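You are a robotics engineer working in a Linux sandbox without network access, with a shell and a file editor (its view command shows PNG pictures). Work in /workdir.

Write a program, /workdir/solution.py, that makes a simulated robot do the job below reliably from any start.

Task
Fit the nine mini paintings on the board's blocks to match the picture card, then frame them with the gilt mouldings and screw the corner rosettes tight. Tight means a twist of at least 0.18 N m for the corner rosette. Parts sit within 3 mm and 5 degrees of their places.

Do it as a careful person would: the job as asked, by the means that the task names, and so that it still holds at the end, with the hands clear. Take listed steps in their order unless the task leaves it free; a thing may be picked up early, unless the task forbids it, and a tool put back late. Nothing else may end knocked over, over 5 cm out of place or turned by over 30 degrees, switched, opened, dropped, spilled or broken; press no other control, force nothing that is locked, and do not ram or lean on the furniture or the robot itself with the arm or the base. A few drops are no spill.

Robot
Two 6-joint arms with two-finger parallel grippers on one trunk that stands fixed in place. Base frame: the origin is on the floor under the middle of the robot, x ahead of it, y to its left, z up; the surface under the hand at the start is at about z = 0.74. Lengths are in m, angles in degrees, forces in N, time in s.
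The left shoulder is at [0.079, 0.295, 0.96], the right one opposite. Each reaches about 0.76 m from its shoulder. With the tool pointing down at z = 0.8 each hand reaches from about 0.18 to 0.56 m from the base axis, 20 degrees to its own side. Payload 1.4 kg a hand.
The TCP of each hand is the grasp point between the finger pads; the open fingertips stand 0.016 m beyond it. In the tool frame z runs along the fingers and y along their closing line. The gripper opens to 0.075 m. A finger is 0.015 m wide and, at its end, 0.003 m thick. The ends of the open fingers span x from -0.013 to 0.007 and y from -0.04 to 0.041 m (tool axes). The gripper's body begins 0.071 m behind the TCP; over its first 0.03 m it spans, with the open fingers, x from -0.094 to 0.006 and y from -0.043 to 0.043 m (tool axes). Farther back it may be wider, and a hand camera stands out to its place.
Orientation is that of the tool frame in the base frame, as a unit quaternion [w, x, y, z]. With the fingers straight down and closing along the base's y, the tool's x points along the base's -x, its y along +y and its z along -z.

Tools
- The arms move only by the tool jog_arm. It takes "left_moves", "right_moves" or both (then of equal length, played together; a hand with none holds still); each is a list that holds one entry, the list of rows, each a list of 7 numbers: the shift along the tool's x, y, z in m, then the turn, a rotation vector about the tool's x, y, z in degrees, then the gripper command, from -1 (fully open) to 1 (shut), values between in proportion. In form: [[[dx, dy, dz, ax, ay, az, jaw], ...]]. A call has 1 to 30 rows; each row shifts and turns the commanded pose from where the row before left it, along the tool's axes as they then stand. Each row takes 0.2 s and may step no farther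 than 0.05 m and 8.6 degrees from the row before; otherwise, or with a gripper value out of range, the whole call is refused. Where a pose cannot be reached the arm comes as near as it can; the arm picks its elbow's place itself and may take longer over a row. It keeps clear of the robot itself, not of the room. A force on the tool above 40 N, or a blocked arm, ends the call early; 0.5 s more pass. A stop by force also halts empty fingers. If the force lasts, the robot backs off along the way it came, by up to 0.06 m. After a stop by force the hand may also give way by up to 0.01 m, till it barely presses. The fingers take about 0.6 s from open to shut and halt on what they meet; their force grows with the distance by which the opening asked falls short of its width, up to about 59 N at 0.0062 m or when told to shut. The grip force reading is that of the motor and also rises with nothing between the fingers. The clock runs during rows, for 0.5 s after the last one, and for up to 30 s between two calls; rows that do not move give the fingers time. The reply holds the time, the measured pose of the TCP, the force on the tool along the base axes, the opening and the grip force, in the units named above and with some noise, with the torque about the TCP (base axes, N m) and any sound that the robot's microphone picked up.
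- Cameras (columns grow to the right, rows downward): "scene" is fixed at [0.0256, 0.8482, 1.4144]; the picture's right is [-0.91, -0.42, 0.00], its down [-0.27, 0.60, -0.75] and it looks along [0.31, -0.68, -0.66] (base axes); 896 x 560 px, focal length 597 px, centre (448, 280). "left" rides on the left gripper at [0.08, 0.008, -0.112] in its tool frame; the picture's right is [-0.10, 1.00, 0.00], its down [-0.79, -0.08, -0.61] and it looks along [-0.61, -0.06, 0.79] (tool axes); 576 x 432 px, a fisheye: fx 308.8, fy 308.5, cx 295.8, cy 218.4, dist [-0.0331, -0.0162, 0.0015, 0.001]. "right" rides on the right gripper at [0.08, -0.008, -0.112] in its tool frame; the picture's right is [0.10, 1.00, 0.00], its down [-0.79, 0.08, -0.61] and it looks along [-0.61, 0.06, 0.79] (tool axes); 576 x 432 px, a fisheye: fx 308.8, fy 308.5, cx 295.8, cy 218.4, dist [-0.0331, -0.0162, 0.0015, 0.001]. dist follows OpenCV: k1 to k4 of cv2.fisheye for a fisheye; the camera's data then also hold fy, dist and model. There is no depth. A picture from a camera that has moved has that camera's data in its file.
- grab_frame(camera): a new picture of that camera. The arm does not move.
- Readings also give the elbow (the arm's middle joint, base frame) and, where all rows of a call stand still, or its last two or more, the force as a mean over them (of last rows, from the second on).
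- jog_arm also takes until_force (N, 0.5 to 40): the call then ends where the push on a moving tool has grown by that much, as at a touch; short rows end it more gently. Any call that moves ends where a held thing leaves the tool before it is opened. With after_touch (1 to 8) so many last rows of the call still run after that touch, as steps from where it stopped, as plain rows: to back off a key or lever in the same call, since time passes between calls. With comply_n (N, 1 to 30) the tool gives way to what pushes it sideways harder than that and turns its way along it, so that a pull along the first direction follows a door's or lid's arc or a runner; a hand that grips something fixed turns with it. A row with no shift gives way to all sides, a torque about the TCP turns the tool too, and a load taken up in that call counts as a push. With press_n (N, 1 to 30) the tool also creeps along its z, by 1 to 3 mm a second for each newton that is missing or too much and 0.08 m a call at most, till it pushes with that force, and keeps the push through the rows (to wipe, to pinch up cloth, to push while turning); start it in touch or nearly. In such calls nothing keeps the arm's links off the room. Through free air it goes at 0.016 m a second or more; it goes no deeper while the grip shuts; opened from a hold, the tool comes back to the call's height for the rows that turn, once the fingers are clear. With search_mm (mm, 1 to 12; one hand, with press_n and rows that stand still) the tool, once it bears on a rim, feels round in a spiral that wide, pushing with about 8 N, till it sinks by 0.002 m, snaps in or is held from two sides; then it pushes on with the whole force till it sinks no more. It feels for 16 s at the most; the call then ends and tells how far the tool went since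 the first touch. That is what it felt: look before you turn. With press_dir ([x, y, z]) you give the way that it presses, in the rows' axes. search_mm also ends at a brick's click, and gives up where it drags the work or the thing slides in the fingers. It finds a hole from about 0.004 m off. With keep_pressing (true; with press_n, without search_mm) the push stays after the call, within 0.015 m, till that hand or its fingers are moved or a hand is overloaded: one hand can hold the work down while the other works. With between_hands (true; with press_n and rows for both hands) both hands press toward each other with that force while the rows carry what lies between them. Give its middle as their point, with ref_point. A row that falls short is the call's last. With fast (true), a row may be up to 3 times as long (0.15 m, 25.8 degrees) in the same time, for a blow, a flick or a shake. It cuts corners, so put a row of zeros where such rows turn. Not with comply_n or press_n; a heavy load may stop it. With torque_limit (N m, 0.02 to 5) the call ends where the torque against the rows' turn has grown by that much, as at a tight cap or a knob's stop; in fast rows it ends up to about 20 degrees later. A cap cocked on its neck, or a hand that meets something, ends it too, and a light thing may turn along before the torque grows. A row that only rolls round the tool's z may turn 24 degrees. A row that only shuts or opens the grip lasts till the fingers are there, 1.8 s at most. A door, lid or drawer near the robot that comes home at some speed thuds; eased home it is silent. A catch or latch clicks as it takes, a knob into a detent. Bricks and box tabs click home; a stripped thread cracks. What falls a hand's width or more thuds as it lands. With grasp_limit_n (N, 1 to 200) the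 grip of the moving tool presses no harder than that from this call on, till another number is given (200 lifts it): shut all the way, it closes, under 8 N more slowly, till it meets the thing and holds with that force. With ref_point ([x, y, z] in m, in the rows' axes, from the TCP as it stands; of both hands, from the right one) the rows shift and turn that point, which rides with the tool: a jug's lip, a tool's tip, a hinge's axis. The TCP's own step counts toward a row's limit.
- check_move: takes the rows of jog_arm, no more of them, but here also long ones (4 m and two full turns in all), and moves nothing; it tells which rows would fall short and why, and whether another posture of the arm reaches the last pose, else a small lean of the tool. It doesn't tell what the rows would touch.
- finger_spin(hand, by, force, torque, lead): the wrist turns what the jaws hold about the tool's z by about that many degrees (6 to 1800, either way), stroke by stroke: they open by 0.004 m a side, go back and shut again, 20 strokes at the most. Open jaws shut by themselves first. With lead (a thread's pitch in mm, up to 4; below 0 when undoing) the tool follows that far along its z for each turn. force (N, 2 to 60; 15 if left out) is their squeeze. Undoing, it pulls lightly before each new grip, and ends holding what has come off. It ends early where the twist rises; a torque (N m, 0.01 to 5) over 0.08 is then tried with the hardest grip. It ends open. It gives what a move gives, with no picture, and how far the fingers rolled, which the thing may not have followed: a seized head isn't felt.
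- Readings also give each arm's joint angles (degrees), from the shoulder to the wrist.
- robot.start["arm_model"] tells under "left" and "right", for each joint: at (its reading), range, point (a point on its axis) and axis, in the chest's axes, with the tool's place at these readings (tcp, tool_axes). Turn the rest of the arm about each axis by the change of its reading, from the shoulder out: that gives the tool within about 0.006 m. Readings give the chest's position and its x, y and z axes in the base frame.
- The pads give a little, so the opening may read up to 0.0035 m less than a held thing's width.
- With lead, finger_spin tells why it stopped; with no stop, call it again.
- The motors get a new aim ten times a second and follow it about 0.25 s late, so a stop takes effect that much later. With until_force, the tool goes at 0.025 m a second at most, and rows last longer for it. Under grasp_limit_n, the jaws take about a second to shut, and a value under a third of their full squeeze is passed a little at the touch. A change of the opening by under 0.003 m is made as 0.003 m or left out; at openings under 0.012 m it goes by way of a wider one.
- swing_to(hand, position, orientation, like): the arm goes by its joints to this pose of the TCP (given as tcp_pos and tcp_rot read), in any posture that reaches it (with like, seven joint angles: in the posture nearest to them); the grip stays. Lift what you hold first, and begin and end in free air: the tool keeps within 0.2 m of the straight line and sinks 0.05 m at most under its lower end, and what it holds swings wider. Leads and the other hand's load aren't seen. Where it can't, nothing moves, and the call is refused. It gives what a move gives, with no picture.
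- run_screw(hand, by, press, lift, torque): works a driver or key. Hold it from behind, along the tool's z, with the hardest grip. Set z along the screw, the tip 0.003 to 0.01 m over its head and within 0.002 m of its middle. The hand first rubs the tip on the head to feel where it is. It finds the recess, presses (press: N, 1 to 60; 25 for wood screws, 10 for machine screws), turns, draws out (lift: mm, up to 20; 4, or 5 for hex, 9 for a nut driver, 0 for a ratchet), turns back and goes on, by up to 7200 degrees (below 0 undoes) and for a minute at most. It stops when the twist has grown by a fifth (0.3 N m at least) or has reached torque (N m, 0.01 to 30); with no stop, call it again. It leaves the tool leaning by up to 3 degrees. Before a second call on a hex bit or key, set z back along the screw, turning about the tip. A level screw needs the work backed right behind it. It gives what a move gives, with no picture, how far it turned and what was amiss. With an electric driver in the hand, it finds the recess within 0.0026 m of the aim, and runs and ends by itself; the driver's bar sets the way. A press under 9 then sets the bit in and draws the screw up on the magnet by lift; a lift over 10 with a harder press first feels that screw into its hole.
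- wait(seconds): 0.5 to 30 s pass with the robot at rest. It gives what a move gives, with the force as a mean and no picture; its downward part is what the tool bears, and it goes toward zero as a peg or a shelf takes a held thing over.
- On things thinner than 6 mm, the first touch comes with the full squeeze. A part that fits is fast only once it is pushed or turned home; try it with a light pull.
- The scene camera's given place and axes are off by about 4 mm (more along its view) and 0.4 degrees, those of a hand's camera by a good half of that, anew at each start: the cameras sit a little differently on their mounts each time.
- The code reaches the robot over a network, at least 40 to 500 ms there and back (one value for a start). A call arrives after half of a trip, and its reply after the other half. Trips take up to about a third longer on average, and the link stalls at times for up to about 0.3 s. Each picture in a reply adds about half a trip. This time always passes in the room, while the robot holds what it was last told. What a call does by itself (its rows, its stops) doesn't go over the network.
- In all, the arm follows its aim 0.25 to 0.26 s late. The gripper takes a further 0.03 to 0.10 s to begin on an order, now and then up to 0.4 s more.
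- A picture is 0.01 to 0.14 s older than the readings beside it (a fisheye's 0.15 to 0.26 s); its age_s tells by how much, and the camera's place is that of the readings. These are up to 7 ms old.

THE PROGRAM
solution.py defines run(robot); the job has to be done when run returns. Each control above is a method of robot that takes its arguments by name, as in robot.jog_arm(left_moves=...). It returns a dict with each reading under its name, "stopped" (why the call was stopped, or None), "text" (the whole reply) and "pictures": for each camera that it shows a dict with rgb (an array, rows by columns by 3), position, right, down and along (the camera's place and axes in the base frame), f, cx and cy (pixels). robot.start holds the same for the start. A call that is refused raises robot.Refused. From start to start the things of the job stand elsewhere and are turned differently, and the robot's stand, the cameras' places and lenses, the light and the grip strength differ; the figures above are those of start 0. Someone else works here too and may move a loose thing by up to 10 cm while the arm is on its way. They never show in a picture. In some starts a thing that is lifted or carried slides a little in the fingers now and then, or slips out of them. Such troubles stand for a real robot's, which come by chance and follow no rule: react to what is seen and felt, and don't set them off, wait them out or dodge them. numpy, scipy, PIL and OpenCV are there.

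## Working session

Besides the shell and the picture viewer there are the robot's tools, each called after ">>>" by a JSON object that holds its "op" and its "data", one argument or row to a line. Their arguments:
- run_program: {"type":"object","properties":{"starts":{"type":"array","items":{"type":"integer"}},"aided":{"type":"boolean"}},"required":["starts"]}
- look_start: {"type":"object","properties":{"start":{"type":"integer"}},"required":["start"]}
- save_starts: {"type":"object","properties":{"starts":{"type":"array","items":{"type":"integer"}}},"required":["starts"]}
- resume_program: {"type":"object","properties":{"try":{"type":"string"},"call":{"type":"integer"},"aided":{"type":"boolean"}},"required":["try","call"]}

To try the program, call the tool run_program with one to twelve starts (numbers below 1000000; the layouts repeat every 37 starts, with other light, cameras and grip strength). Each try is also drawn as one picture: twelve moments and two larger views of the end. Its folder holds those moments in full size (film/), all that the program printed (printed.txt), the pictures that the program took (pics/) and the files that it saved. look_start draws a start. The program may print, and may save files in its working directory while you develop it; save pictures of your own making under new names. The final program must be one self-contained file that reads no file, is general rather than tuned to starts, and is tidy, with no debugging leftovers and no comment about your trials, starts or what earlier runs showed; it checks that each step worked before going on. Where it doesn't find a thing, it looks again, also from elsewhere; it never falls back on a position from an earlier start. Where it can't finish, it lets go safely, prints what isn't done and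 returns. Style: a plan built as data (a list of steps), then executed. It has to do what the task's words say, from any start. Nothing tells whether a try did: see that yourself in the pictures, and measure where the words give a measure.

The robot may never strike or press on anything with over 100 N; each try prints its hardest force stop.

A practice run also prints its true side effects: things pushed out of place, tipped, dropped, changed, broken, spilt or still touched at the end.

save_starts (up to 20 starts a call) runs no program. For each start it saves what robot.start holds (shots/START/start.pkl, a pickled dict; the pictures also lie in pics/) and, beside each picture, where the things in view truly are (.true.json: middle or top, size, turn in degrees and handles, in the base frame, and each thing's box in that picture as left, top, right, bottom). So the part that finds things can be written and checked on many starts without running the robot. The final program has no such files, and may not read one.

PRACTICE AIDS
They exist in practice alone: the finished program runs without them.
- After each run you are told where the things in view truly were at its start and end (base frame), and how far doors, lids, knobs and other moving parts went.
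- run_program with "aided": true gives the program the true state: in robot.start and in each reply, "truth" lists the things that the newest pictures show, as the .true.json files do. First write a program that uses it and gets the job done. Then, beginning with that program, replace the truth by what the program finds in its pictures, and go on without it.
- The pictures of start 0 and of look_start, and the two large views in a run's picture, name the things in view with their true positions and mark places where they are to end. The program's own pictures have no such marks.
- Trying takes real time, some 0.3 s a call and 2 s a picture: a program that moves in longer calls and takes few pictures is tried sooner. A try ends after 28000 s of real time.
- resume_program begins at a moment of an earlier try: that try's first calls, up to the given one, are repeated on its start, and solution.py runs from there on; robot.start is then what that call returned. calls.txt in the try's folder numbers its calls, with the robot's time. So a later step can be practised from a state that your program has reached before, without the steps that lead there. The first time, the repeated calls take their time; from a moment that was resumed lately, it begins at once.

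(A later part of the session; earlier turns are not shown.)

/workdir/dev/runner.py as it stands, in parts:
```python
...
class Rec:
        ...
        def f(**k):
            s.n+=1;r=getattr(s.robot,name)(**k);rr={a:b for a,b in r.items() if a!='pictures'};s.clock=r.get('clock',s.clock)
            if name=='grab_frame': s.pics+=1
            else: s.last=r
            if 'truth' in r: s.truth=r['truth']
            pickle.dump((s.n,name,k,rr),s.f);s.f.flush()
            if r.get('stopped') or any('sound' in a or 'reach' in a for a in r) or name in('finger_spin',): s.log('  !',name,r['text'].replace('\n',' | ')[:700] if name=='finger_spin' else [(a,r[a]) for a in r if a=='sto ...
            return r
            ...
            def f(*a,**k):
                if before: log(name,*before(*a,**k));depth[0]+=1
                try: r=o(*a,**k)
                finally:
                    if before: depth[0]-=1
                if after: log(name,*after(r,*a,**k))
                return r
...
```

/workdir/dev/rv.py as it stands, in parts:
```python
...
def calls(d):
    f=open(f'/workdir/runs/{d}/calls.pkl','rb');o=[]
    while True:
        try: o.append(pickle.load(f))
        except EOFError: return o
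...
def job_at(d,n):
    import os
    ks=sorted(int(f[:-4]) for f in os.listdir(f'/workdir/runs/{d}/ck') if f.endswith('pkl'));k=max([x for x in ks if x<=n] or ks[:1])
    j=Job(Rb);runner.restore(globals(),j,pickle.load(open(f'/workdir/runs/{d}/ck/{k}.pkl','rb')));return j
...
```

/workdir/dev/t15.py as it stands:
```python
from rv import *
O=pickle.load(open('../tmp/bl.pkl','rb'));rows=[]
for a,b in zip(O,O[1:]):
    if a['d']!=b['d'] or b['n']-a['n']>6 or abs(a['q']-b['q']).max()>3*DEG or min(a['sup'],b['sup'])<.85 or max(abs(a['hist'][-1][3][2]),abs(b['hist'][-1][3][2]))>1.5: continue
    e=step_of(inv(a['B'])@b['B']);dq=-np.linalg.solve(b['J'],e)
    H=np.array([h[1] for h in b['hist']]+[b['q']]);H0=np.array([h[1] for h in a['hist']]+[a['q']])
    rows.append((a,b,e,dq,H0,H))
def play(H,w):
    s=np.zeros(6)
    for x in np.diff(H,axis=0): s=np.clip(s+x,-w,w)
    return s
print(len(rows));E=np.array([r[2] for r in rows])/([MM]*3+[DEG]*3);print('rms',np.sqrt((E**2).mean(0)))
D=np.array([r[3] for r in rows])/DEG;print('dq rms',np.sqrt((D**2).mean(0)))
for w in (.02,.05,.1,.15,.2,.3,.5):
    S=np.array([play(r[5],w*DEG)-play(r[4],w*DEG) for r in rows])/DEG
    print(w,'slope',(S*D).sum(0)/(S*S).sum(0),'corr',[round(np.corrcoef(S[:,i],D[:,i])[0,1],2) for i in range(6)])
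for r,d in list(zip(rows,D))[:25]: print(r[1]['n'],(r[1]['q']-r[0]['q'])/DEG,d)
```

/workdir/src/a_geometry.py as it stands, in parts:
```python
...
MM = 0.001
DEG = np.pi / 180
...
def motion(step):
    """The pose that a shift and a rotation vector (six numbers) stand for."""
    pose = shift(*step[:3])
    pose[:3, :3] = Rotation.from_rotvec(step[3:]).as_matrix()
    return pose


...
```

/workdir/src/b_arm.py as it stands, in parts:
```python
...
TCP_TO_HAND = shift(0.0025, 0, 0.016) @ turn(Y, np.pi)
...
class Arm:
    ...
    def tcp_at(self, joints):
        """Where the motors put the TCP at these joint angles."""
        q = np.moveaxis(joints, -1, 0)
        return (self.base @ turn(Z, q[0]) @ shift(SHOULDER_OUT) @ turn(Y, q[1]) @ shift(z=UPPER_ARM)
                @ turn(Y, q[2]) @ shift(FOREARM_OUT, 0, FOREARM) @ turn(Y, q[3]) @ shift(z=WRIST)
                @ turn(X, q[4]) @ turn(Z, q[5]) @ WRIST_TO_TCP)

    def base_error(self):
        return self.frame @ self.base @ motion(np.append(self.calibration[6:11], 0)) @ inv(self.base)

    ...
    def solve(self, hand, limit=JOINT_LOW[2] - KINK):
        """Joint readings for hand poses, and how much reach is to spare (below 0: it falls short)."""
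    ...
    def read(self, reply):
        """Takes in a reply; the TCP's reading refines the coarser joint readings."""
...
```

```bash
cd /workdir/dev; cat >> t15.py <<'E'
np.set_printoptions(precision=3)
for d in('018_start2','018_start27',None):
    R=[r for r in rows if d in(None,r[0]['d'])]
    W=[inv(np.linalg.cholesky(r[0]['cov']+r[1]['cov']+np.diag([.1*MM]*3+[.02*DEG]*3)**2)) for r in R]
    raw=lambda w:np.array([r[2]-r[1]['J']@(play(r[5],abs(w)*DEG)-play(r[4],abs(w)*DEG)) for r in R])
    res=lambda w:np.concatenate([Wk@e for Wk,e in zip(W,raw(w))])
    s=least_squares(res,np.full(6,.1),loss='soft_l1',diff_step=.05);print(d,len(R),abs(s.x),'mad',np.median(abs(raw(0*s.x)),0)/([MM]*3+[DEG]*3),np.median(abs(raw(s.x)),0)/([MM]*3+[DEG]*3))
E
python t15.py | tail -3; grep -n "=====\|SETBACK\|take " ../runs/018_start27/trace.txt | cut -c1-190 | head -90
```

```text
018_start2 34 [0.132 0.062 0.07  0.029 0.063 0.052] mad [0.301 0.704 0.324 0.04  0.051 0.088] [0.193 0.242 0.187 0.04  0.032 0.039]
018_start27 54 [0.152 0.054 0.053 0.014 0.078 0.037] mad [0.396 0.523 0.288 0.037 0.05  0.073] [0.193 0.229 0.256 0.032 0.043 0.055]
None 88 [0.149 0.058 0.056 0.007 0.07  0.048] mad [0.369 0.603 0.308 0.038 0.05  0.08 ] [0.193 0.228 0.232 0.034 0.033 0.049]
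1:   0    0.0  ===== read the card and find the parts real 0 cpu 1
5:  62   88.8  ===== bring the board within reach real 127 cpu 57
6:  62   88.8  take left painting 1 from (0.327 0.078 0.743 h-116 t10) to (0.323 0.267 0.743 h74 t10) final e0.2
12:  80  148.6  take right moulding 15 from (0.431 -0.129 0.743 h5 t10) to (0.417 -0.413 0.746 h-38 t10) final e0.3
21: 114  204.2  ===== fit painting 1 real 212 cpu 62
22: 114  204.2  take left painting 0 from (0.645 0.361 0.743 h-34 t30) to (0.487 0.102 0.760 h-95 t30) final e1.0
27: 127  222.3  SETBACK Setback('the board is not where it was')
28: 127  222.3  ===== recover real 227 cpu 63
31: 141  240.8  ===== fit painting 2 real 242 cpu 64
32: 141  240.8  take left painting 1 from (0.321 0.267 0.744 h-16 t10) to (0.481 0.037 0.760 h-95 t10) final e0.0
45: 166  271.9  ===== fit painting 3 real 273 cpu 66
46: 166  271.9  take left painting 2 from (0.436 0.473 0.743 h-34 t20) to (0.478 -0.027 0.761 h-5 t20) final e0.2
59: 191  305.9  ===== fit painting 4 real 306 cpu 68
60: 191  305.9  take left painting 3 from (0.534 0.541 0.740 h-84 t0) to (0.422 0.110 0.761 h-95 t0) final e0.2
73: 216  340.2  ===== fit painting 5 real 337 cpu 70
74: 216  340.2  take left painting 4 from (0.339 0.465 0.745 h33 t10) to (0.415 0.045 0.760 h-95 t10) final e0.0
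93: 257  390.0  ===== fit painting 6 real 394 cpu 74
94: 257  390.0  take left painting 5 from (0.552 0.450 0.742 h-24 t10) to (0.411 -0.020 0.760 h-5 t10) final e0.0
113: 296  439.5  ===== fit painting 7 real 447 cpu 78
114: 296  439.5  take left painting 6 from (0.612 0.258 0.742 h9 t20) to (0.563 0.257 0.743 h-34 t20) stage e1.7
120: 314  464.5  take left painting 6 from (0.561 0.258 0.743 h56 t10) to (0.356 0.116 0.761 h-95 t10) final e0.0
139: 353  512.3  ===== fit painting 8 real 517 cpu 83
140: 353  512.3  take left painting 7 from (0.398 0.265 0.742 h-29 t10) to (0.351 0.053 0.759 h-5 t10) final e0.0
155: 381  547.4  ===== fit painting 9 real 556 cpu 86
156: 381  547.4  take left painting 8 from (0.494 0.320 0.741 h-16 t10) to (0.343 -0.015 0.760 h-95 t10) final e0.0
190: 440  626.7  ===== fit painting 1 real 662 cpu 94
191: 440  626.7  take left painting 0 from (0.487 0.216 0.743 h91 t10) to (0.488 0.107 0.760 h85 t10) final e0.0
204: 463  658.8  ===== lay moulding 1 real 690 cpu 97
205: 463  658.8  take right moulding 9 from (0.424 -0.338 0.747 h-3 t20) to (0.526 -0.020 0.760 h85 t20) final e0.6
224: 516  726.3  SETBACK Setback('the board is not where it was')
225: 516  726.3  ===== recover real 770 cpu 104
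228: 530  746.1  ===== bring the board within reach real 788 cpu 104
232: 545  770.2  ===== lay moulding 2 real 807 cpu 105
233: 545  770.2  take right moulding 11 from (0.382 -0.260 0.749 h-2 t30) to (0.373 0.164 0.760 h-5 t30) final e1.4
264: 627  869.5  SETBACK Setback('the board is not where it was')
265: 627  869.5  ===== recover real 943 cpu 115
266: 634  878.2  SETBACK Refused('it found no way there; nothing moved')
267: 634  878.2  ===== recover real 958 cpu 115
268: 641  885.4  SETBACK Refused('it found no way there; nothing moved')
269: 641  885.4  ===== recover real 969 cpu 115
270: 648  892.5  SETBACK Refused('it found no way there; nothing moved')
271: 648  892.5  ===== recover real 974 cpu 115
272: 655  899.3  SETBACK Refused('it found no way there; nothing moved')
273: 655  899.3  ===== lay moulding 3 real 980 cpu 115
274: 655  899.3  take right moulding 9 from (0.516 -0.125 0.748 h6 t10) to (0.353 -0.065 0.755 h-4 t11) final e0.0
276: 661  910.0  SETBACK Setback('the fingers met something')
277: 661  910.0  ===== recover real 988 cpu 116
280: 671  923.4  SETBACK Setback('the spot on the table is not free')
281: 671  923.4  ===== recover real 996 cpu 117
284: 681  936.2  SETBACK Setback('the spot on the table is not free')
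285: 681  936.2  ===== recover real 1003 cpu 117
288: 691  949.0  SETBACK Setback('the spot on the table is not free')
289: 691  949.0  ===== recover real 1011 cpu 118
292: 701  962.0  SETBACK Setback('the spot on the table is not free')
293: 701  962.0  ===== lay moulding 4 real 1019 cpu 118
294: 701  962.0  take right moulding 13 from (0.422 -0.209 0.744 h5 t10) to (0.297 -0.001 0.754 h86 t10) final e0.0
328: 782 1057.4  SETBACK Setback('the moulding does not go between its studs')
329: 782 1057.4  ===== recover real 1119 cpu 128
332: 795 1075.2  ===== lay moulding 1 real 1133 cpu 129
333: 795 1075.2  take left moulding 13 from (0.357 -0.142 0.745 h-34 t20) to (0.534 0.088 0.754 h-95 t20) final e0.5
352: 839 1132.0  SETBACK Setback('the moulding is not where it was put')
353: 839 1132.0  ===== recover real 1191 cpu 134
354: 847 1141.9  ===== lay moulding 2 real 1196 cpu 134
355: 847 1141.9  take right moulding 9 from (0.508 -0.126 0.746 h5 t10) to (0.383 -0.272 0.746 h111 t10) stage e2.3
361: 866 1173.6  take left moulding 9 from (0.343 -0.171 0.745 h-69 t20) to (0.375 0.161 0.760 h-5 t20) final e0.5
363: 868 1181.6  SETBACK Setback('left hand out of reach, approached as far as the arm can')
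364: 868 1181.6  ===== recover real 1223 cpu 136
365: 876 1190.6  ===== lay moulding 3 real 1227 cpu 136
366: 876 1190.6  take right moulding 9 from (0.382 -0.272 0.745 h111 t10) to (0.354 -0.067 0.760 h-5 t10) final e0.1
396: 943 1275.7  SETBACK Setback('the moulding does not go between its studs')
397: 943 1275.7  ===== recover real 1322 cpu 145
400: 957 1293.1  ===== lay moulding 4 real 1338 cpu 146
401: 957 1293.1  take left moulding 9 from (0.402 -0.133 0.746 h-13 t20) to (0.308 0.107 0.758 h-95 t20) final e0.4
437:1047 1401.9  SETBACK Setback('the moulding does not go between its studs')
438:1047 1401.9  ===== recover real 1479 cpu 155
441:1061 1420.7  ===== lay moulding 1 real 1497 cpu 156
442:1061 1420.7  take right moulding 15 from (0.416 -0.413 0.747 h-38 t20) to (0.523 -0.020 0.755 h84 t20) final e1.1
478:1156 1532.9  SETBACK Setback('the moulding does not go between its studs')
479:1156 1532.9  ===== recover real 1652 cpu 165
482:1170 1551.0  ===== bring the board within reach real 1665 cpu 166
485:1184 1571.4  SETBACK Setback('the board did not come along')
486:1184 1571.4  ===== recover real 1689 cpu 167
487:1192 1581.2  ===== lay moulding 2 real 1694 cpu 167
488:1192 1581.2  take left moulding 9 from (0.360 0.253 0.751 h-14 t0) to (0.355 0.385 0.746 h-91 t0) stage e1.8
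494:1211 1610.0  take left moulding 9 from (0.351 0.277 0.746 h88 t20) to (0.374 0.162 0.758 h-5 t20) final e0.4
516:1260 1672.0  SETBACK Setback('the moulding does not go between its studs')
517:1260 1672.0  ===== recover real 1794 cpu 174
520:1274 1689.9  ===== lay moulding 3 real 1810 cpu 175
521:1274 1689.9  take right moulding 15 from (0.523 -0.155 0.746 h50 t10) to (0.350 -0.063 0.756 h-5 t10) final e0.2
536:1299 1723.6  SETBACK Setback('the moulding is not where it was put')
```

```bash
cd /workdir/dev; python rv.py 018_start2 147,171,304,306,312,318 3 2.2 100
```

```text
Traceback (most recent call last):
  File "/workdir/dev/rv.py", line 43, in <module>
    a=sys.argv;show(a[1],[int(x) for x in a[2].split(',')],int(a[3]) if len(a)>3 else 2,float(a[4]) if len(a)>4 else 1.3,int(a[5]) if len(a)>5 else None)
               ~~~~^^^^^^^^^^^^^^^^^^^^^^^^^^^^^^^^^^^^^^^^^^^^^^^^^^^^^^^^^^^^^^^^^^^^^^^^^^^^^^^^^^^^^^^^^^^^^^^^^^^^^^^^^^^^^^^^^^^^^^^^^^^^^^^^^^^^^^
  File "/workdir/dev/rv.py", line 40, in show
    im=overlay(v,it,S,crop=crop and (place_of(v.hand),crop));cv2.putText(im,str(n),(5,20),0,.7,(255,255,0),2);ims.append(im)
  File "/workdir/dev/rv.py", line 33, in overlay
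    c=np.round(v.pixels(np.array(crop[0]))*S).astype(int);h=int(crop[1]*S);im=cv2.copyMakeBorder(im,h,h,h,h,0);c=np.clip(c,0,[576*S,432*S]);im=im[c[1]:c[1]+2*h,c[0]:c[0]+2*h]
                                                                                                                                               ~~^^^^^^^^^^^^^^^^^^^^^^^^^^^^^
TypeError: slice indices must be integers or None or have an __index__ method
```

View /workdir/tmp/a.png

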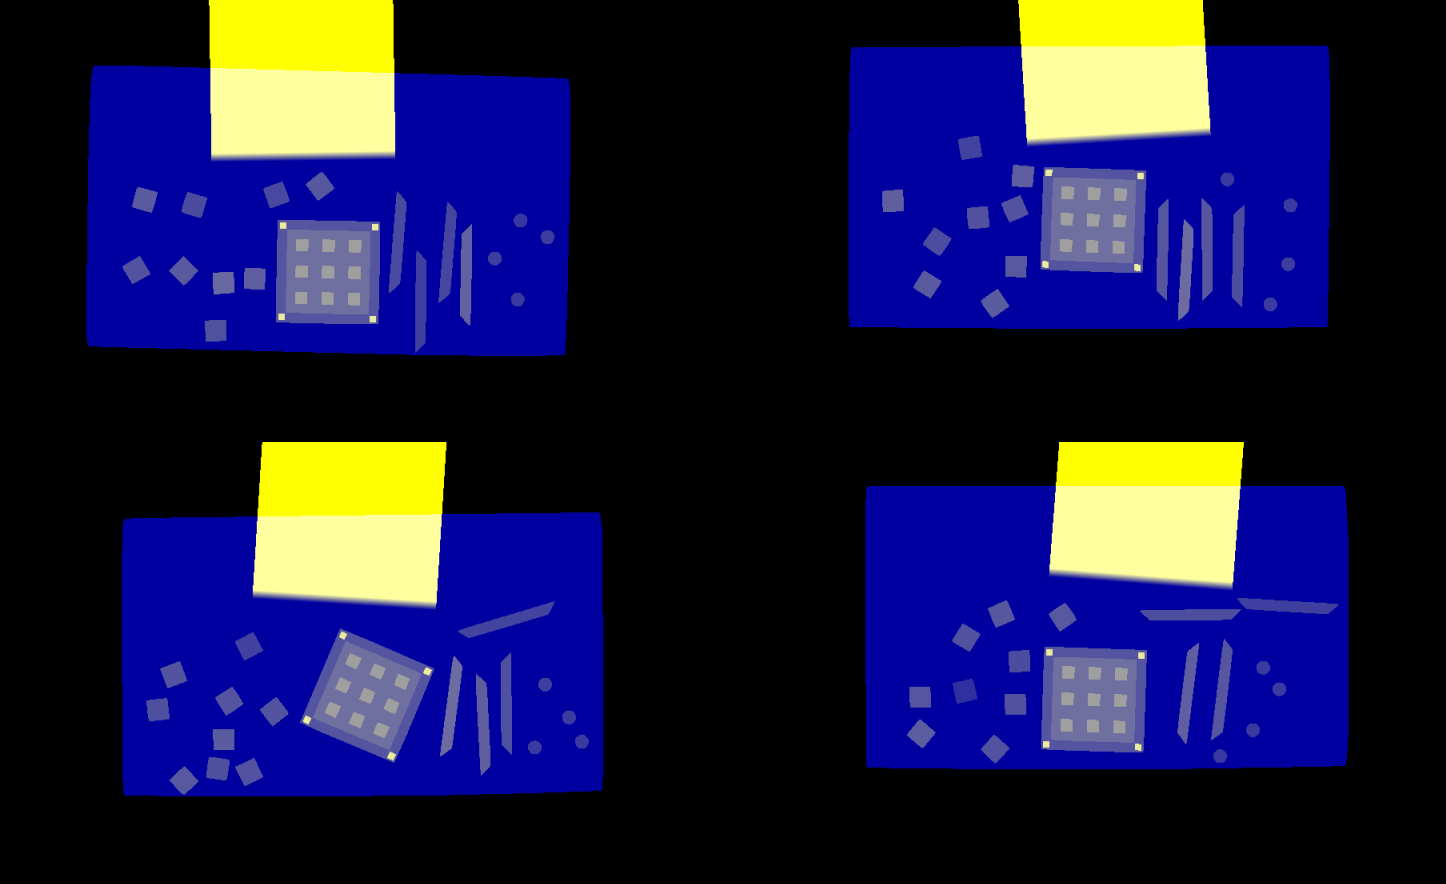

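```bash
cd /workdir/dev; sed -i 's/c=np.clip(c,0,\[576\*S,432\*S\])/c=np.clip(c,0,[int(576*S),int(432*S)])/' rv.py; python rv.py 018_start2 147,171,304,306,312,318 3 2.2 100; sed -n 204,265p ../runs/018_start27/trace.txt | cut -c1-170
```

```text
 463  658.8  ===== lay moulding 1 real 690 cpu 97
 463  658.8  take right moulding 9 from (0.424 -0.338 0.747 h-3 t20) to (0.526 -0.020 0.760 h85 t20) final e0.6
 466  667.0    sight moulding OK [-0.9  0.4  1.3 -0.  -0.   0. ] n164 s0.94
 473  676.3   close_on [-2.3  0.6  0.5  0.3  0.2  0. ] gap 0.0231
 475  678.2   see_load [ 51.1  -0.5 -24.7  31.7  -0.7 176.3] n84 s0.89
 477  681.5  see_load [ 51.9  -0.  -25.5  32.2  -0.1 176.1] n83 s0.78
 477  681.5  see_work [-1.6 -2.7 42.3  0.6 -0.4 -0.3] board [418.5  45.5 741.9  -5.3] n992 s0.90 F [-3.3 -2.  -0.1]
 483  688.2  see_load [ 52.6  -0.4 -26.2  30.2   1.8 176.8] n79 s0.73
 483  688.2  see_work [-3.8  6.1 35.1  2.   2.   0.3] board [418.9  44.6 741.3  -5.3] n988 s0.89 F [-1.3 -0.5 -0.6]
 489  694.9  see_load [ 52.6  -0.4 -26.2  30.2   1.8 176.8] n74 s0.65
 489  694.9  see_work [ 4.5 -1.6 24.6  0.1 -0.1 -0.2] board [420.9  45.  741.4  -5.5] n913 s0.93 F [-1.5 -0.5 -0.1]
 495  701.3  see_load [ 52.9   0.3 -27.   30.5   1.  177.1] n88 s0.70
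 495  701.3  see_work [ 9.3 -9.1 15.7 -2.2 -1.2  0.1] board [420.9  44.8 741.6  -5.4] n851 s0.93 F [ 0.5 -0.6  1.2]
 501  707.9  see_load [ 51.9   0.  -26.7  32.4   2.  176.8] n81 s0.66
 501  707.9  see_work [ 3.3  0.  36.6  0.8 -0.5 -0.1] board [419.8  46.2 741.7  -5.3] n954 s0.88 F [-1.3 -0.1 -0.8]
 503  711.4  see_load [ 51.9   0.  -26.7  32.4   2.  176.8] n50 s0.39
 503  711.4  see_work [-0.4  0.  14.5 -0.   0.1 -0.1] board [419.7  43.6 740.7  -5.4] n884 s0.93 F [-0.9  0.2  4. ]
 510  719.7  see_load [ 51.9   0.  -26.7  32.4   2.  176.8] n48 s0.41
 510  719.7  see_work [ 3.6 -1.9 14.5 -0.9 -0.1 -0.1] board [420.   44.  742.2  -5.5] n894 s0.92 F [ 0.9  0.  -0.3]
 516  726.3  see_load [ 51.9   0.  -26.7  32.4   2.  176.8] n60 s0.44
 516  726.3  SETBACK Setback('the board is not where it was')
 516  726.3  ===== recover real 770 cpu 104
 523  735.3  lay_down (0.570 -0.122 0.740 h-175 t0)
 525  738.1   see_load [  57.1   -0.2  -32.7  -40.9   -3.5 -174.6] n104 s0.84
 530  746.1  ===== bring the board within reach real 788 cpu 104
 530  746.1  slide_board (0.420 0.044 0.742 h-5 t-0) (0.410 0.040 0.740 h-5 t0)
 539  762.5   close_on [ 0.5  1.   1.   0.  -0.  -0.2] gap 0.0492
 545  770.2  slide_board (0.415 0.045 0.742 h-5 t0)
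 545  770.2  ===== lay moulding 2 real 807 cpu 105
 545  770.2  take right moulding 11 from (0.382 -0.260 0.749 h-2 t30) to (0.373 0.164 0.760 h-5 t30) final e1.4
 548  778.4    sight moulding OK [ 2.2 -2.3 -0.4  0.  -0.1  0.2] n163 s0.94
 555  787.8   close_on [-1.7  0.8  0.5  0.3  0.3 -0.1] gap 0.0228
 557  789.8   see_load [ 45.1  -0.4 -32.2  -0.4  30.1  -0.1] n105 s0.90
 559  793.3  see_load [ 44.2  -0.7 -30.4  -0.6  31.    0.3] n102 s0.88
 559  793.3  see_work [-5.6  0.5 46.   0.1  0.6  0.3] board [417.   43.7 738.8  -5.4] n948 s0.93 F [-1.3 -1.  -0.7]
 565  800.2  see_load [ 44.1  -0.7 -30.3  -0.3  30.9   0.2] n96 s0.83
 565  800.2  see_work [-1.3  3.5 21.5 -0.3  0.1 -0.2] board [418.   43.4 739.7  -5.6] n815 s0.90 F [-1.3 -3.4 -0.1]
 571  806.6  see_load [ 43.5  -0.8 -29.3  -0.1  31.3   0.3] n94 s0.82
 571  806.6  see_work [-1.1  5.5 24.9  0.2  0.3 -0.2] board [418.2  43.6 739.1  -5.5] n837 s0.90 F [-0.1 -1.  -0.8]
 577  813.0  see_load [ 44.1  -0.8 -29.9  -0.5  31.    0.3] n97 s0.84
 577  813.0  see_work [ 0.4  5.5 22.8 -0.4 -0.1 -0.2] board [417.6  44.9 739.8  -5.4] n822 s0.90 F [ 0.8  0.2 -0.4]
 579  815.8  see_load [ 44.1  -0.6 -30.1   0.4  30.9   0.1] n96 s0.83
 579  815.8  see_work [ 1.2  7.2  4.4  0.9 -0.4  0.1] board [417.   44.1 739.7  -5.3] n663 s0.87 F [ 0.5  1.3 -0.7]
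 586  823.6  see_load [ 50.1  -0.8 -37.6  -0.6  34.7   0.8] n95 s0.82
 586  823.6  see_work [ 6.1  0.5 15.7 -2.   4.2  0.6] board [418.1  43.9 739.6  -5.4] n801 s0.89 F [0.3 0.9 1. ]
 592  830.0  see_load [ 50.9  -0.8 -38.6  -1.   34.8   0.9] n96 s0.83
 592  830.0  see_work [ 1.4  5.6 24.  -0.6  0.2  0. ] board [416.8  43.6 738.6  -5.3] n803 s0.87 F [-1.1 -0.4 -0.9]
 598  836.2  see_load [ 50.7  -0.7 -38.4  -0.8  35.1   0.9] n95 s0.83
 598  836.2  see_work [-2.5  6.4 24.4  0.   0.3  0.2] board [417.9  42.6 738.8  -5.4] n795 s0.86 F [ 0.5  1.  -0.7]
 604  842.4  see_load [ 51.   -0.6 -38.8  -0.9  34.7   0.8] n96 s0.83
 604  842.4  see_work [-0.2  6.2 30.2  0.  -0.5 -0.2] board [417.9  42.2 738.8  -5.5] n831 s0.88 F [ 0. -1.  0.]
 606  845.5  see_load [ 55.1  -2.1 -44.    0.9  43.4   1.7] n92 s0.78
 606  845.5  see_work [ 6.5  6.1 18.2  1.8  8.   1.9] board [417.6  42.1 737.5  -5.5] n783 s0.86 F [-1.6 -0.9  5.3]
 613  853.8  see_load [ 55.1  -2.1 -44.    0.9  43.4   1.7] n21 s0.21
 613  853.8  see_work [ 3.7  7.5 32.8  1.2 -0.9 -0.3] board [416.   43.3 737.3  -5.3] n665 s0.88 F [ 0.  -1.   6.2]
 619  860.0  see_load [ 55.1  -2.1 -44.    0.9  43.4   1.7] n5 s0.04
 619  860.0  see_work [ 5.5  4.8 26.7  0.3  0.6 -1.7] board [416.2  46.3 737.7  -3.8] n454 s0.64 F [2.4 2.3 6.9]
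 625  866.4  see_load [ 55.1  -2.1 -44.    0.9  43.4   1.7] n8 s0.07
 625  866.4  see_work [ 0.2  6.6 27.5  0.4 -0.4 -0.2] board [415.8  45.6 737.9  -4. ] n452 s0.64 F [ 1.8 -0.1  5.5]
 627  869.5  see_load [ 55.1  -2.1 -44.    0.9  43.4   1.7] n4 s0.03
 627  869.5  SETBACK Setback('the board is not where it was')
 627  869.5  ===== recover real 943 cpu 115
```

View /workdir/tmp/a.png

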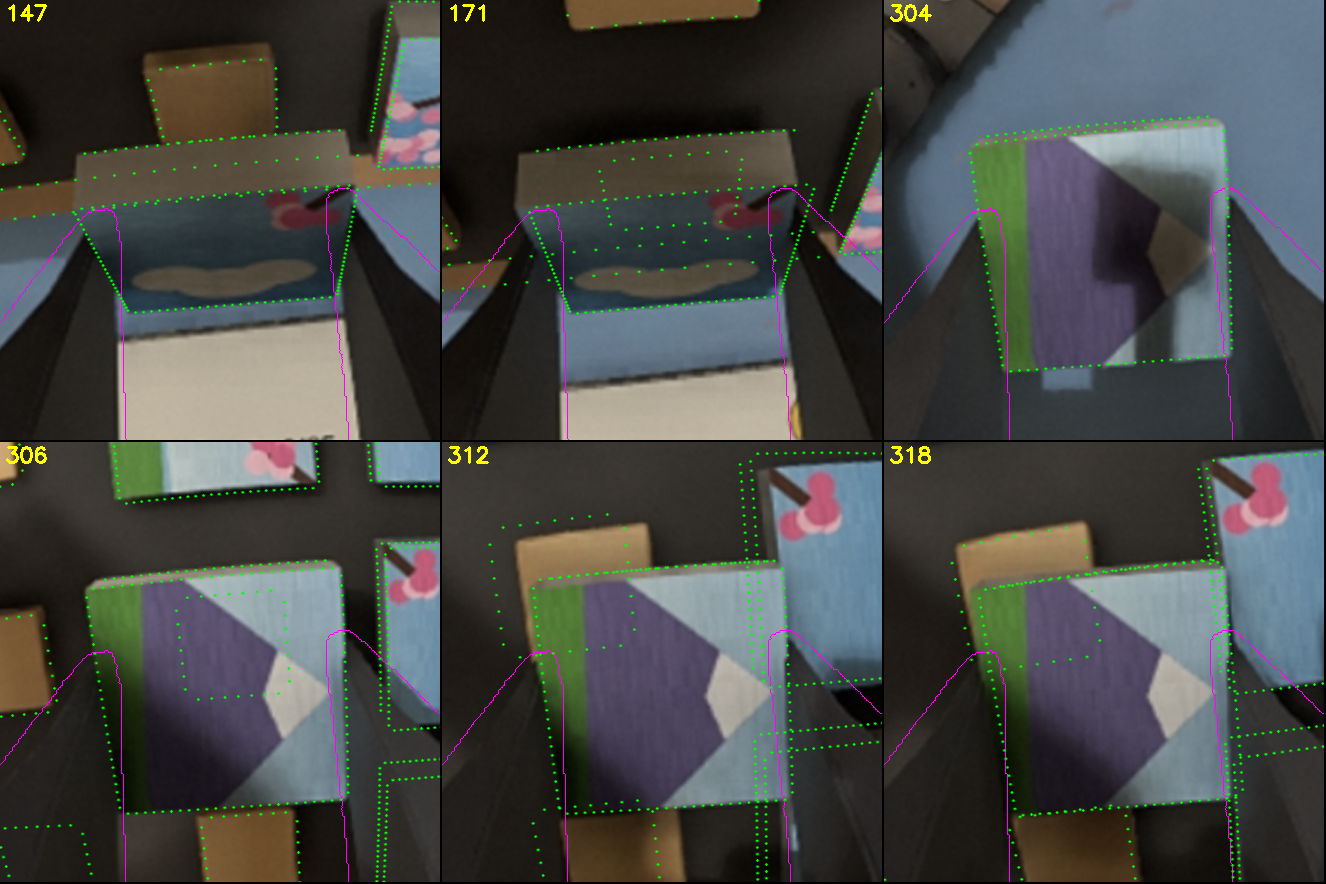

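```bash
cd /workdir/dev; cat > t16.py <<'E'
from rv import *
d,lo,hi=sys.argv[1],int(sys.argv[2]),int(sys.argv[3]);C=calls(d);j=job_at(d,lo);ks=sorted(int(f[:-4]) for f in os.listdir(f'/workdir/runs/{d}/ck') if f.endswith('pkl'));k0=max(x for x in ks if x<=lo)
for n,name,k,r in C:
    if n<=k0 or n>hi or name!='jog_arm': continue
    a=j.arms['right_moves' in k];rows=np.array(k[a.name+'_moves'][0]);T=a.tcp_at(a.aim);q0=a.joints.copy();a0=a.aim.copy()
    for x in rows: T=T@motion(np.r_[x[:3],x[3:6]*DEG])
    a.aim=a.solve(a.base_error()@T@TCP_TO_HAND,limit=0)[0]+a.calibration[:6];a.read(r)
    if n>=lo: print(n,len(rows),'q',np.round(a.joints/DEG,1),'daim',(a.aim-a0)/DEG,'dq',(a.joints-q0)/DEG,'lag',(a.aim-a.joints)/DEG)
E
python t16.py 018_start27 476 502; python t16.py 018_start2 74 101
```

```text
476 10 q [ 28.7  69.7  32.   65.2 -19.2 -55.4] daim [ 34.9  47.2 -86.2  47.8 -15.5 -51.9] dq [ 34.7  45.  -84.5  46.5 -15.4 -51.7] lag [ 0.2  1.4 -2.3  1.3 -0.4 -0.3]
478 3 q [ 28.2  78.7  18.   71.3 -20.1 -56.5] daim [ -1.    7.1 -10.6   3.9  -1.1  -1. ] dq [ -0.5   9.1 -14.    6.1  -1.   -1.1] lag [-0.3 -0.6  1.1 -1.  -0.5 -0.2]
479 2 q [ 27.8  77.8  19.8  69.7 -20.4 -56.2] daim [-0.3 -2.6  3.4 -2.3 -0.1  0.6] dq [-0.4 -0.9  1.8 -1.6 -0.3  0.3] lag [-0.2 -2.2  2.7 -1.7 -0.4  0.2]
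480 2 q [ 28.   75.4  24.5  67.4 -20.  -56.5] daim [ 0.3 -1.1  1.6 -0.6  0.8 -0.6] dq [ 0.2 -2.5  4.7 -2.3  0.4 -0.3] lag [-0.  -0.9 -0.4 -0.   0.  -0.2]
481 2 q [ 27.9  75.5  25.   67.  -20.3 -56.2] daim [-0.3  2.2 -3.1  1.6 -0.8  0.7] dq [-0.1  0.1  0.5 -0.5 -0.3  0.3] lag [-0.2  1.2 -4.   2.1 -0.5  0.2]
482 2 q [ 28.   75.3  22.5  68.7 -20.1 -56.5] daim [ 0.3  1.2 -2.6  2.1  0.7 -0.6] dq [ 0.1 -0.2 -2.5  1.7  0.2 -0.3] lag [-0.   2.5 -4.   2.5  0.  -0.2]
484 3 q [ 27.9  78.4  18.6  73.4 -19.9 -55.9] daim [-0.3  2.2 -2.1  3.7  0.5  0.7] dq [-0.1  3.1 -3.9  4.8  0.2  0.6] lag [-0.2  1.7 -2.2  1.4  0.3 -0. ]
485 2 q [ 28.   78.9  17.2  74.4 -19.5 -56.5] daim [ 0.3 -1.9  1.3 -1.1  0.2 -0.8] dq [ 0.2  0.5 -1.4  1.   0.4 -0.6] lag [-0.  -0.7  0.5 -0.7  0.1 -0.2]
486 2 q [ 27.9  77.7  20.3  71.5 -19.7 -56.2] daim [-0.3 -1.4  2.1 -2.  -0.8  0.7] dq [-0.1 -1.2  3.1 -2.9 -0.2  0.3] lag [-0.2 -0.8 -0.5  0.2 -0.5  0.2]
487 2 q [ 28.   77.3  19.2  72.5 -19.9 -56.4] daim [ 0.3 -0.2 -1.5  1.  -0.  -0.6] dq [ 0.1 -0.4 -1.1  1.  -0.2 -0.2] lag [ 0.  -0.6 -0.9  0.2 -0.3 -0.3]
488 2 q [ 28.   78.3  18.2  72.8 -19.3 -56. ] daim [-0.2  1.5  1.  -0.6  0.8  0.6] dq [ 0.   1.  -1.   0.2  0.6  0.4] lag [-0.2 -0.1  1.1 -0.6 -0.1 -0. ]
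490 2 q [ 27.8  76.8  22.4  70.9 -19.6 -56.3] daim [-0.1 -1.8  1.1 -0.4 -0.9 -0.6] dq [-0.2 -1.5  4.2 -1.9 -0.3 -0.3] lag [-0.1 -0.4 -2.   0.9 -0.7 -0.4]
491 2 q [ 27.9  76.5  23.1  70.5 -19.7 -56. ] daim [ 0.3  1.8 -3.1  1.5 -0.   0.6] dq [ 0.1 -0.3  0.7 -0.3 -0.1  0.3] lag [ 0.   1.7 -5.7  2.8 -0.7 -0. ]
492 2 q [ 27.7  76.6  22.3  71.9 -19.4 -56.5] daim [-0.3  1.  -1.   1.8  0.7 -0.6] dq [-0.2  0.2 -0.8  1.4  0.3 -0.5] lag [-0.1  2.6 -6.   3.2 -0.2 -0.2]
493 2 q [ 28.   76.6  22.2  72.1 -19.6 -56.1] daim [ 0.3  0.9 -0.   0.  -0.9  0.7] dq [ 0.3 -0.  -0.1  0.2 -0.2  0.4] lag [ 0.   3.5 -5.8  3.1 -0.9  0.2]
494 2 q [ 27.8  79.1  18.   74.2 -19.7 -56.1] daim [-0.3  0.6 -0.   0.  -0.1 -0.6] dq [-0.2  2.5 -4.2  2.1 -0.1  0. ] lag [-0.1  1.6 -1.6  1.  -0.8 -0.4]
496 3 q [ 27.9  81.9  13.4  75.2 -19.6 -55.8] daim [ 0.2 -2.3  1.7 -2.3  0.8  0.7] dq [ 0.1  2.8 -4.6  1.   0.1  0.3] lag [-0.  -3.5  4.7 -2.3 -0.1  0. ]
497 2 q [ 27.7  79.7  13.8  74.2 -19.6 -56.4] daim [-0.2 -4.   4.2 -3.3  0.  -0.6] dq [-0.2 -2.2  0.4 -1.   0.  -0.6] lag [ 0.1 -5.4  8.5 -4.6 -0.1 -0. ]
498 2 q [ 27.9  79.3  14.8  73.2 -19.6 -55.7] daim [ 0.4  0.  -0.  -0.4  0.   0.9] dq [ 0.2 -0.4  1.  -1.  -0.   0.7] lag [ 0.2 -5.   7.5 -4.1 -0.1  0.1]
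499 2 q [ 27.8  75.5  21.3  69.1 -19.5 -56.2] daim [-0.3 -0.   0.  -0.   0.  -0.7] dq [-0.1 -3.8  6.5 -4.1  0.1 -0.5] lag [ 0.  -1.2  1.   0.1 -0.2 -0.1]
500 2 q [ 28.   77.4  17.3  73.5 -19.9 -55.9] daim [ 0.3  2.5 -2.1  2.8 -0.8  0.7] dq [ 0.2  1.9 -4.   4.4 -0.4  0.3] lag [ 0.1 -0.5  2.9 -1.5 -0.5  0.4]
502 10 q [ 27.7  77.   23.7  67.9 -20.9 -55.7] daim [-0.5  3.1  1.2 -4.7 -1.2 -0.6] dq [-0.3 -0.4  6.4 -5.6 -1.   0.2] lag [-0.1  3.  -2.3 -0.6 -0.7 -0.5]
74 14 q [-34.3  46.5  75.8  51.7   8.1  58.9] daim [-66.8  18.  -31.7  15.9  17.8 110.3] dq [-66.8  16.9 -32.4  16.3  17.7 109.7] lag [ 0.2  0.3  0.1 -0.   0.3  0.5]
76 4 q [-34.2  47.9  80.1  45.5   8.   58.6] daim [ 0.3  2.1  4.2 -6.2  0.1 -0.6] dq [ 0.1  1.5  4.3 -6.1 -0.1 -0.3] lag [ 0.4  0.9  0.  -0.1  0.4  0.2]
77 2 q [-34.1  48.9  79.3  46.    8.1  59.1] daim [ 0.1  0.5 -1.3  0.7  0.2  0.7] dq [ 0.1  1.  -0.8  0.4  0.1  0.5] lag [ 0.4  0.5 -0.5  0.2  0.5  0.4]
78 2 q [-34.1  48.8  79.3  45.7   8.4  58.8] daim [-0.  -1.6  1.  -0.6  0.  -0.7] dq [ 0.1 -0.1  0.  -0.3  0.2 -0.3] lag [ 0.3 -1.1  0.5 -0.1  0.3 -0. ]
79 2 q [-34.1  48.4  79.7  46.4   8.2  59.1] daim [-0.2 -0.4  0.1  0.6 -0.8  0.6] dq [-0.1 -0.4  0.4  0.7 -0.2  0.3] lag [ 0.1 -1.1  0.2 -0.2 -0.4  0.3]
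80 2 q [-34.   48.4  79.4  45.4   8.1  58.9] daim [-0.   0.4 -1.1 -0.8 -0.  -0.7] dq [ 0.1 -0.  -0.3 -1.  -0.1 -0.2] lag [-0.  -0.7 -0.6 -0.  -0.3 -0.2]
82 2 q [-34.1  48.4  79.1  46.    7.9  58.7] daim [ 0.   0.9 -0.3  1.  -0.2 -0.1] dq [-0.1  0.  -0.4  0.6 -0.2 -0.2] lag [ 0.1  0.2 -0.5  0.3 -0.3 -0.1]
83 2 q [-34.   48.3  79.4  45.9   8.   58.9] daim [ 0.2 -1.4  1.   0.   0.7  0.6] dq [ 0.1 -0.1  0.3 -0.   0.1  0.2] lag [ 0.2 -1.1  0.1  0.4  0.3  0.4]
84 2 q [-33.9  48.3  79.2  46.1   7.7  58.9] daim [ 0.   1.4 -1.   0.1 -0.7 -0.4] dq [ 0.1  0.1 -0.2  0.1 -0.3  0. ] lag [ 0.1  0.2 -0.7  0.4 -0.1 -0.1]
85 2 q [-34.1  48.3  79.   45.4   8.1  58.8] daim [-0.3 -0.6 -0.  -0.5  0.8 -0.2] dq [-0.2 -0.1 -0.2 -0.7  0.4 -0.1] lag [-0.  -0.3 -0.5  0.5  0.4 -0.1]
86 2 q [-34.   48.4  79.1  46.7   7.9  58.9] daim [ 0.3  0.6  1.   0.9 -0.8  0.6] dq [ 0.1  0.1  0.1  1.3 -0.2  0.1] lag [ 0.2  0.2  0.4  0.1 -0.2  0.4]
88 2 q [-34.1  48.4  79.4  46.    8.3  59. ] daim [-0.2  0.1  0.2 -0.9  0.8 -0.1] dq [-0.2  0.   0.3 -0.7  0.4  0.1] lag [ 0.1  0.3  0.3 -0.1  0.2  0.1]
89 2 q [-33.9  48.4  79.   46.4   7.8  58.9] daim [ 0.4  0.1 -1.   0.5 -0.8 -0.3] dq [ 0.2 -0.  -0.4  0.4 -0.5 -0.1] lag [ 0.2  0.4 -0.3  0.1 -0.1 -0.1]
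90 2 q [-33.9  48.5  79.5  45.8   8.2  59.2] daim [-0.3  0.1  1.1 -0.7  0.9  0.6] dq [-0.   0.1  0.5 -0.6  0.4  0.3] lag [-0.1  0.4  0.3 -0.   0.3  0.1]
91 2 q [-33.9  48.4  79.   46.4   8.   59. ] daim [-0.1  0.  -1.   0.7 -0.8 -0.7] dq [-0.1 -0.  -0.5  0.6 -0.2 -0.2] lag [-0.1  0.4 -0.3  0.  -0.3 -0.4]
92 2 q [-34.   48.6  79.1  46.3   8.1  59. ] daim [-0.   0.   1.  -0.7  0.7 -0.1] dq [-0.1  0.2  0.  -0.1  0.1 -0. ] lag [-0.1  0.3  0.7 -0.5  0.3 -0.4]
94 2 q [-34.1  48.5  79.3  45.8   8.   58.8] daim [-0.1 -1.5  0.2 -0.2 -0.7 -0.1] dq [-0.1 -0.1  0.2 -0.5 -0.1 -0.2] lag [-0.1 -1.1  0.7 -0.3 -0.3 -0.3]
95 2 q [-34.1  48.2  80.2  45.8   8.1  59. ] daim [-0.  -0.   0.   0.6  0.7  0.6] dq [-0.1 -0.3  0.9  0.   0.1  0.2] lag [-0.1 -0.8 -0.2  0.3  0.3  0.1]
96 2 q [-33.9  48.4  79.1  46.    7.8  58.6] daim [ 0.3  1.5 -1.4  0.2 -0.7 -0.6] dq [ 0.3  0.3 -1.1  0.2 -0.3 -0.4] lag [-0.1  0.4 -0.5  0.3 -0.1 -0.1]
97 2 q [-34.1  48.4  79.3  46.4   8.4  59.1] daim [-0.4 -0.8  1.   0.   0.9  0.8] dq [-0.2 -0.   0.2  0.4  0.6  0.5] lag [-0.2 -0.4  0.3 -0.1  0.2  0.2]
98 2 q [-34.1  48.4  79.3  45.9   7.8  58.8] daim [ 0.1 -0.1 -0.1 -0.7 -0.9 -0.7] dq [ 0.  -0.1 -0.  -0.5 -0.6 -0.3] lag [-0.1 -0.4  0.2 -0.3 -0.1 -0.2]
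100 7 q [-34.2  48.7  79.7  44.5   8.1  58.7] daim [-0.2  2.1  0.9 -2.1  0.8 -0.1] dq [-0.1  0.3  0.4 -1.4  0.3 -0.1] lag [-0.2  1.4  0.8 -1.   0.3 -0.2]
```

```bash
cd /workdir/dev; python - <<'E'
from rv import *
for d in('018_start27','018_start2'):
  k=0
  for n,name,kw,r in calls(d):
    if any('out of reach' in a for a in r):
        h='left' if 'left_moves' in kw else 'right';k+=1
        if k<9: print(d,n,h,len(kw[h+'_moves'][0]),r[h+'_tcp_pos'],r[h+'_joint angles'],[(a[:12],r[a]) for a in r if 'reach' in a],r['text'][:0])
E
grep -n "=====\|SETBACK\|take " ../runs/018_start27/trace.txt | cut -c1-150 | sed -n 91,125p;  python rv.py 018_start27 127,483,495,516,579,606 3 0.9
```

```text
018_start27 868 left 24 [0.3247, -0.14, 1.0053] [58.8, 55.2, 0.0, 17.2, 82.8, 87.3, -8.8] [('left hand ou', 'row 17 (row 17: joint 4 at its end (1 is at the shoulder); short by 0.003 m and 0.0 degrees)')] 
018_start27 1652 left 3 [0.3267, -0.0898, 0.7971] [62.3, 40.7, 0.0, 95.6, 21.4, 120.6, 52.4] [('left hand ou', "row 1 (row 1: the arm would meet the robot's body; short by 0.018 m and 3.0 degrees)")] 
018_start27 1654 left 4 [0.3263, -0.0901, 0.7971] [62.3, 40.7, 0.0, 95.6, 21.3, 120.7, 52.4] [('left hand ou', "row 1 (row 1: the arm would meet the robot's body; short by 0.005 m and 2.0 degrees)")] 
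018_start27 1656 left 4 [0.3263, -0.0903, 0.7971] [62.3, 40.7, 0.0, 95.6, 21.3, 120.7, 52.4] [('left hand ou', "row 1 (row 1: the arm would meet the robot's body; short by 0.006 m and 2.0 degrees)")] 
018_start27 1658 left 4 [0.3263, -0.0904, 0.7971] [62.3, 40.7, 0.0, 95.6, 21.3, 120.7, 52.4] [('left hand ou', "row 1 (row 1: the arm would meet the robot's body; short by 0.006 m and 2.0 degrees)")] 
018_start27 1660 left 4 [0.3263, -0.0905, 0.7971] [62.3, 40.7, 0.0, 95.6, 21.2, 120.7, 52.4] [('left hand ou', "row 1 (row 1: the arm would meet the robot's body; short by 0.006 m and 2.0 degrees)")] 
018_start27 1661 left 15 [0.3236, -0.0883, 0.7918] [62.4, 40.9, 0.0, 96.4, 20.7, 120.2, 52.4] [('left hand ou', "row 1 (row 1: the arm would meet the robot's body; short by 0.018 m and 2.0 degrees)")] 
018_start27 1663 left 5 [0.3236, -0.0883, 0.7917] [62.4, 40.9, 0.0, 96.4, 20.6, 120.2, 52.4] [('left hand ou', "row 1 (row 1: the arm would meet the robot's body; short by 0.006 m and 2.0 degrees)")] 
018_start2 951 right 4 [0.2598, -0.2005, 0.7922] [34.5, 9.6, 0.0, 141.5, 31.9, 115.3, 88.3] [('right hand o', "row 2 (row 2: the arm would meet the robot's body; short by 0.003 m and 0.0 degrees)")] 
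018_start2 1028 right 12 [0.2735, -0.2031, 0.782] [32.7, 12.2, 0.0, 141.6, 25.6, 116.0, 79.2] [('right hand o', "row 10 (row 10: the arm would meet the robot's body; short by 0.006 m and 0.0 degrees)")] 
018_start2 1064 right 3 [0.2686, -0.2406, 0.7805] [23.7, 7.9, 0.0, 147.5, 20.8, 114.0, 71.7] [('right hand o', "row 1 (row 1: the arm would meet the robot's body; short by 0.005 m and 1.0 degrees)")] 
018_start2 1103 right 8 [0.3052, -0.2671, 0.7649] [13.2, 11.0, 0.0, 151.5, -2.4, 105.0, 27.3] [('right hand o', "row 1 (row 1: the arm would meet the robot's body; short by 0.004 m and 1.0 degrees)")] 
018_start2 1112 right 2 [0.2958, -0.2039, 0.7684] [28.2, 14.4, 0.0, 143.6, 11.3, 111.3, 55.1] [('right hand o', "row 1 (row 1: the arm would meet the robot's body; short by 0.019 m and 2.0 degrees)")] 
018_start2 1182 right 8 [0.3079, -0.3007, 0.7674] [-3.8, 8.9, 0.0, 154.1, -6.5, 79.5, -19.4] [('right hand o', "row 3 (row 3: the arm would meet the robot's body; short by 0.004 m and 0.0 degrees)")] 
018_start2 1217 right 4 [0.2795, -0.2053, 0.7912] [31.0, 9.1, 0.0, 142.4, 23.9, 114.8, 71.8] [('right hand o', "row 2 (row 2: the arm would meet the robot's body; short by 0.005 m and 1.0 degrees)")] 
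018_start2 1265 right 3 [0.2971, -0.1851, 0.7782] [32.3, 13.8, 0.0, 140.9, 15.3, 112.9, 59.3] [('right hand o', "row 1 (row 1: the arm would meet the robot's body; short by 0.009 m and 0.0 degrees)")] 
537:1299 1723.6  ===== recover real 1863 cpu 178
538:1307 1733.2  ===== lay moulding 4 real 1870 cpu 178
539:1307 1733.2  take left moulding 9 from (0.368 0.332 0.746 h-49 t20) to (0.348 0.359 0.746 h-78 t20) stage e1.7
545:1326 1760.0  take left moulding 9 from (0.369 0.251 0.745 h102 t10) to (0.308 0.108 0.758 h-96 t10) final e0.1
573:1387 1836.7  SETBACK Setback('the moulding does not go between its studs')
574:1387 1836.7  ===== recover real 2028 cpu 187
578:1393 1844.4  SETBACK Setback('stopped in row 3 (left hand): the held thing left the tool; the commanded pose is now the measured one')
579:1393 1844.4  ===== recover real 2039 cpu 187
580:1401 1854.1  ===== lay moulding 1 real 2046 cpu 187
582:1403 1856.7  take left moulding 9 from (0.501 0.236 0.744 h-26 t20) to (0.488 0.373 0.746 h97 t20) stage e1.8
588:1420 1884.2  take left moulding 9 from (0.489 0.372 0.746 h-83 t10) to (0.533 0.090 0.755 h-95 t10) final e1.5
618:1490 1970.8  SETBACK Setback('the moulding does not go between its studs')
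619:1490 1970.8  ===== recover real 2209 cpu 201
622:1504 1988.7  ===== lay moulding 2 real 2228 cpu 201
623:1504 1988.7  take left moulding 9 from (0.593 0.180 0.749 h-63 t20) to (0.373 0.163 0.757 h-5 t20) final e0.4
647:1556 2052.1  SETBACK Setback('the moulding does not go between its studs')
648:1556 2052.1  ===== recover real 2336 cpu 208
651:1570 2069.7  ===== lay moulding 3 real 2354 cpu 209
652:1570 2069.7  take left moulding 9 from (0.459 0.220 0.744 h1 t0) to (0.467 0.337 0.746 h-103 t0) stage e1.9
658:1588 2094.0  take left moulding 9 from (0.454 0.284 0.746 h76 t20) to (0.351 -0.064 0.756 h-5 t20) final e0.5
685:1652 2171.9  SETBACK Setback('left hand out of reach, approached as far as the arm can')
686:1652 2171.9  ===== recover real 2530 cpu 217
688:1654 2174.1  SETBACK Setback('left hand out of reach, approached as far as the arm can')
689:1654 2174.1  ===== recover real 2535 cpu 217
691:1656 2176.2  SETBACK Setback('left hand out of reach, approached as far as the arm can')
692:1656 2176.2  ===== recover real 2541 cpu 217
694:1658 2178.3  SETBACK Setback('left hand out of reach, approached as far as the arm can')
695:1658 2178.3  ===== recover real 2546 cpu 217
697:1660 2180.4  SETBACK Setback('left hand out of reach, approached as far as the arm can')
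698:1660 2180.4  ===== lay moulding 4 real 2551 cpu 217
701:1661 2181.9  SETBACK Setback('left hand out of reach, approached as far as the arm can')
702:1661 2181.9  ===== recover real 2554 cpu 217
704:1663 2184.0  SETBACK Setback('left hand out of reach, approached as far as the arm can')
705:1663 2184.0  ===== recover real 2559 cpu 217
707:1665 2186.1  SETBACK Setback('left hand out of reach, approached as far as the arm can')
```

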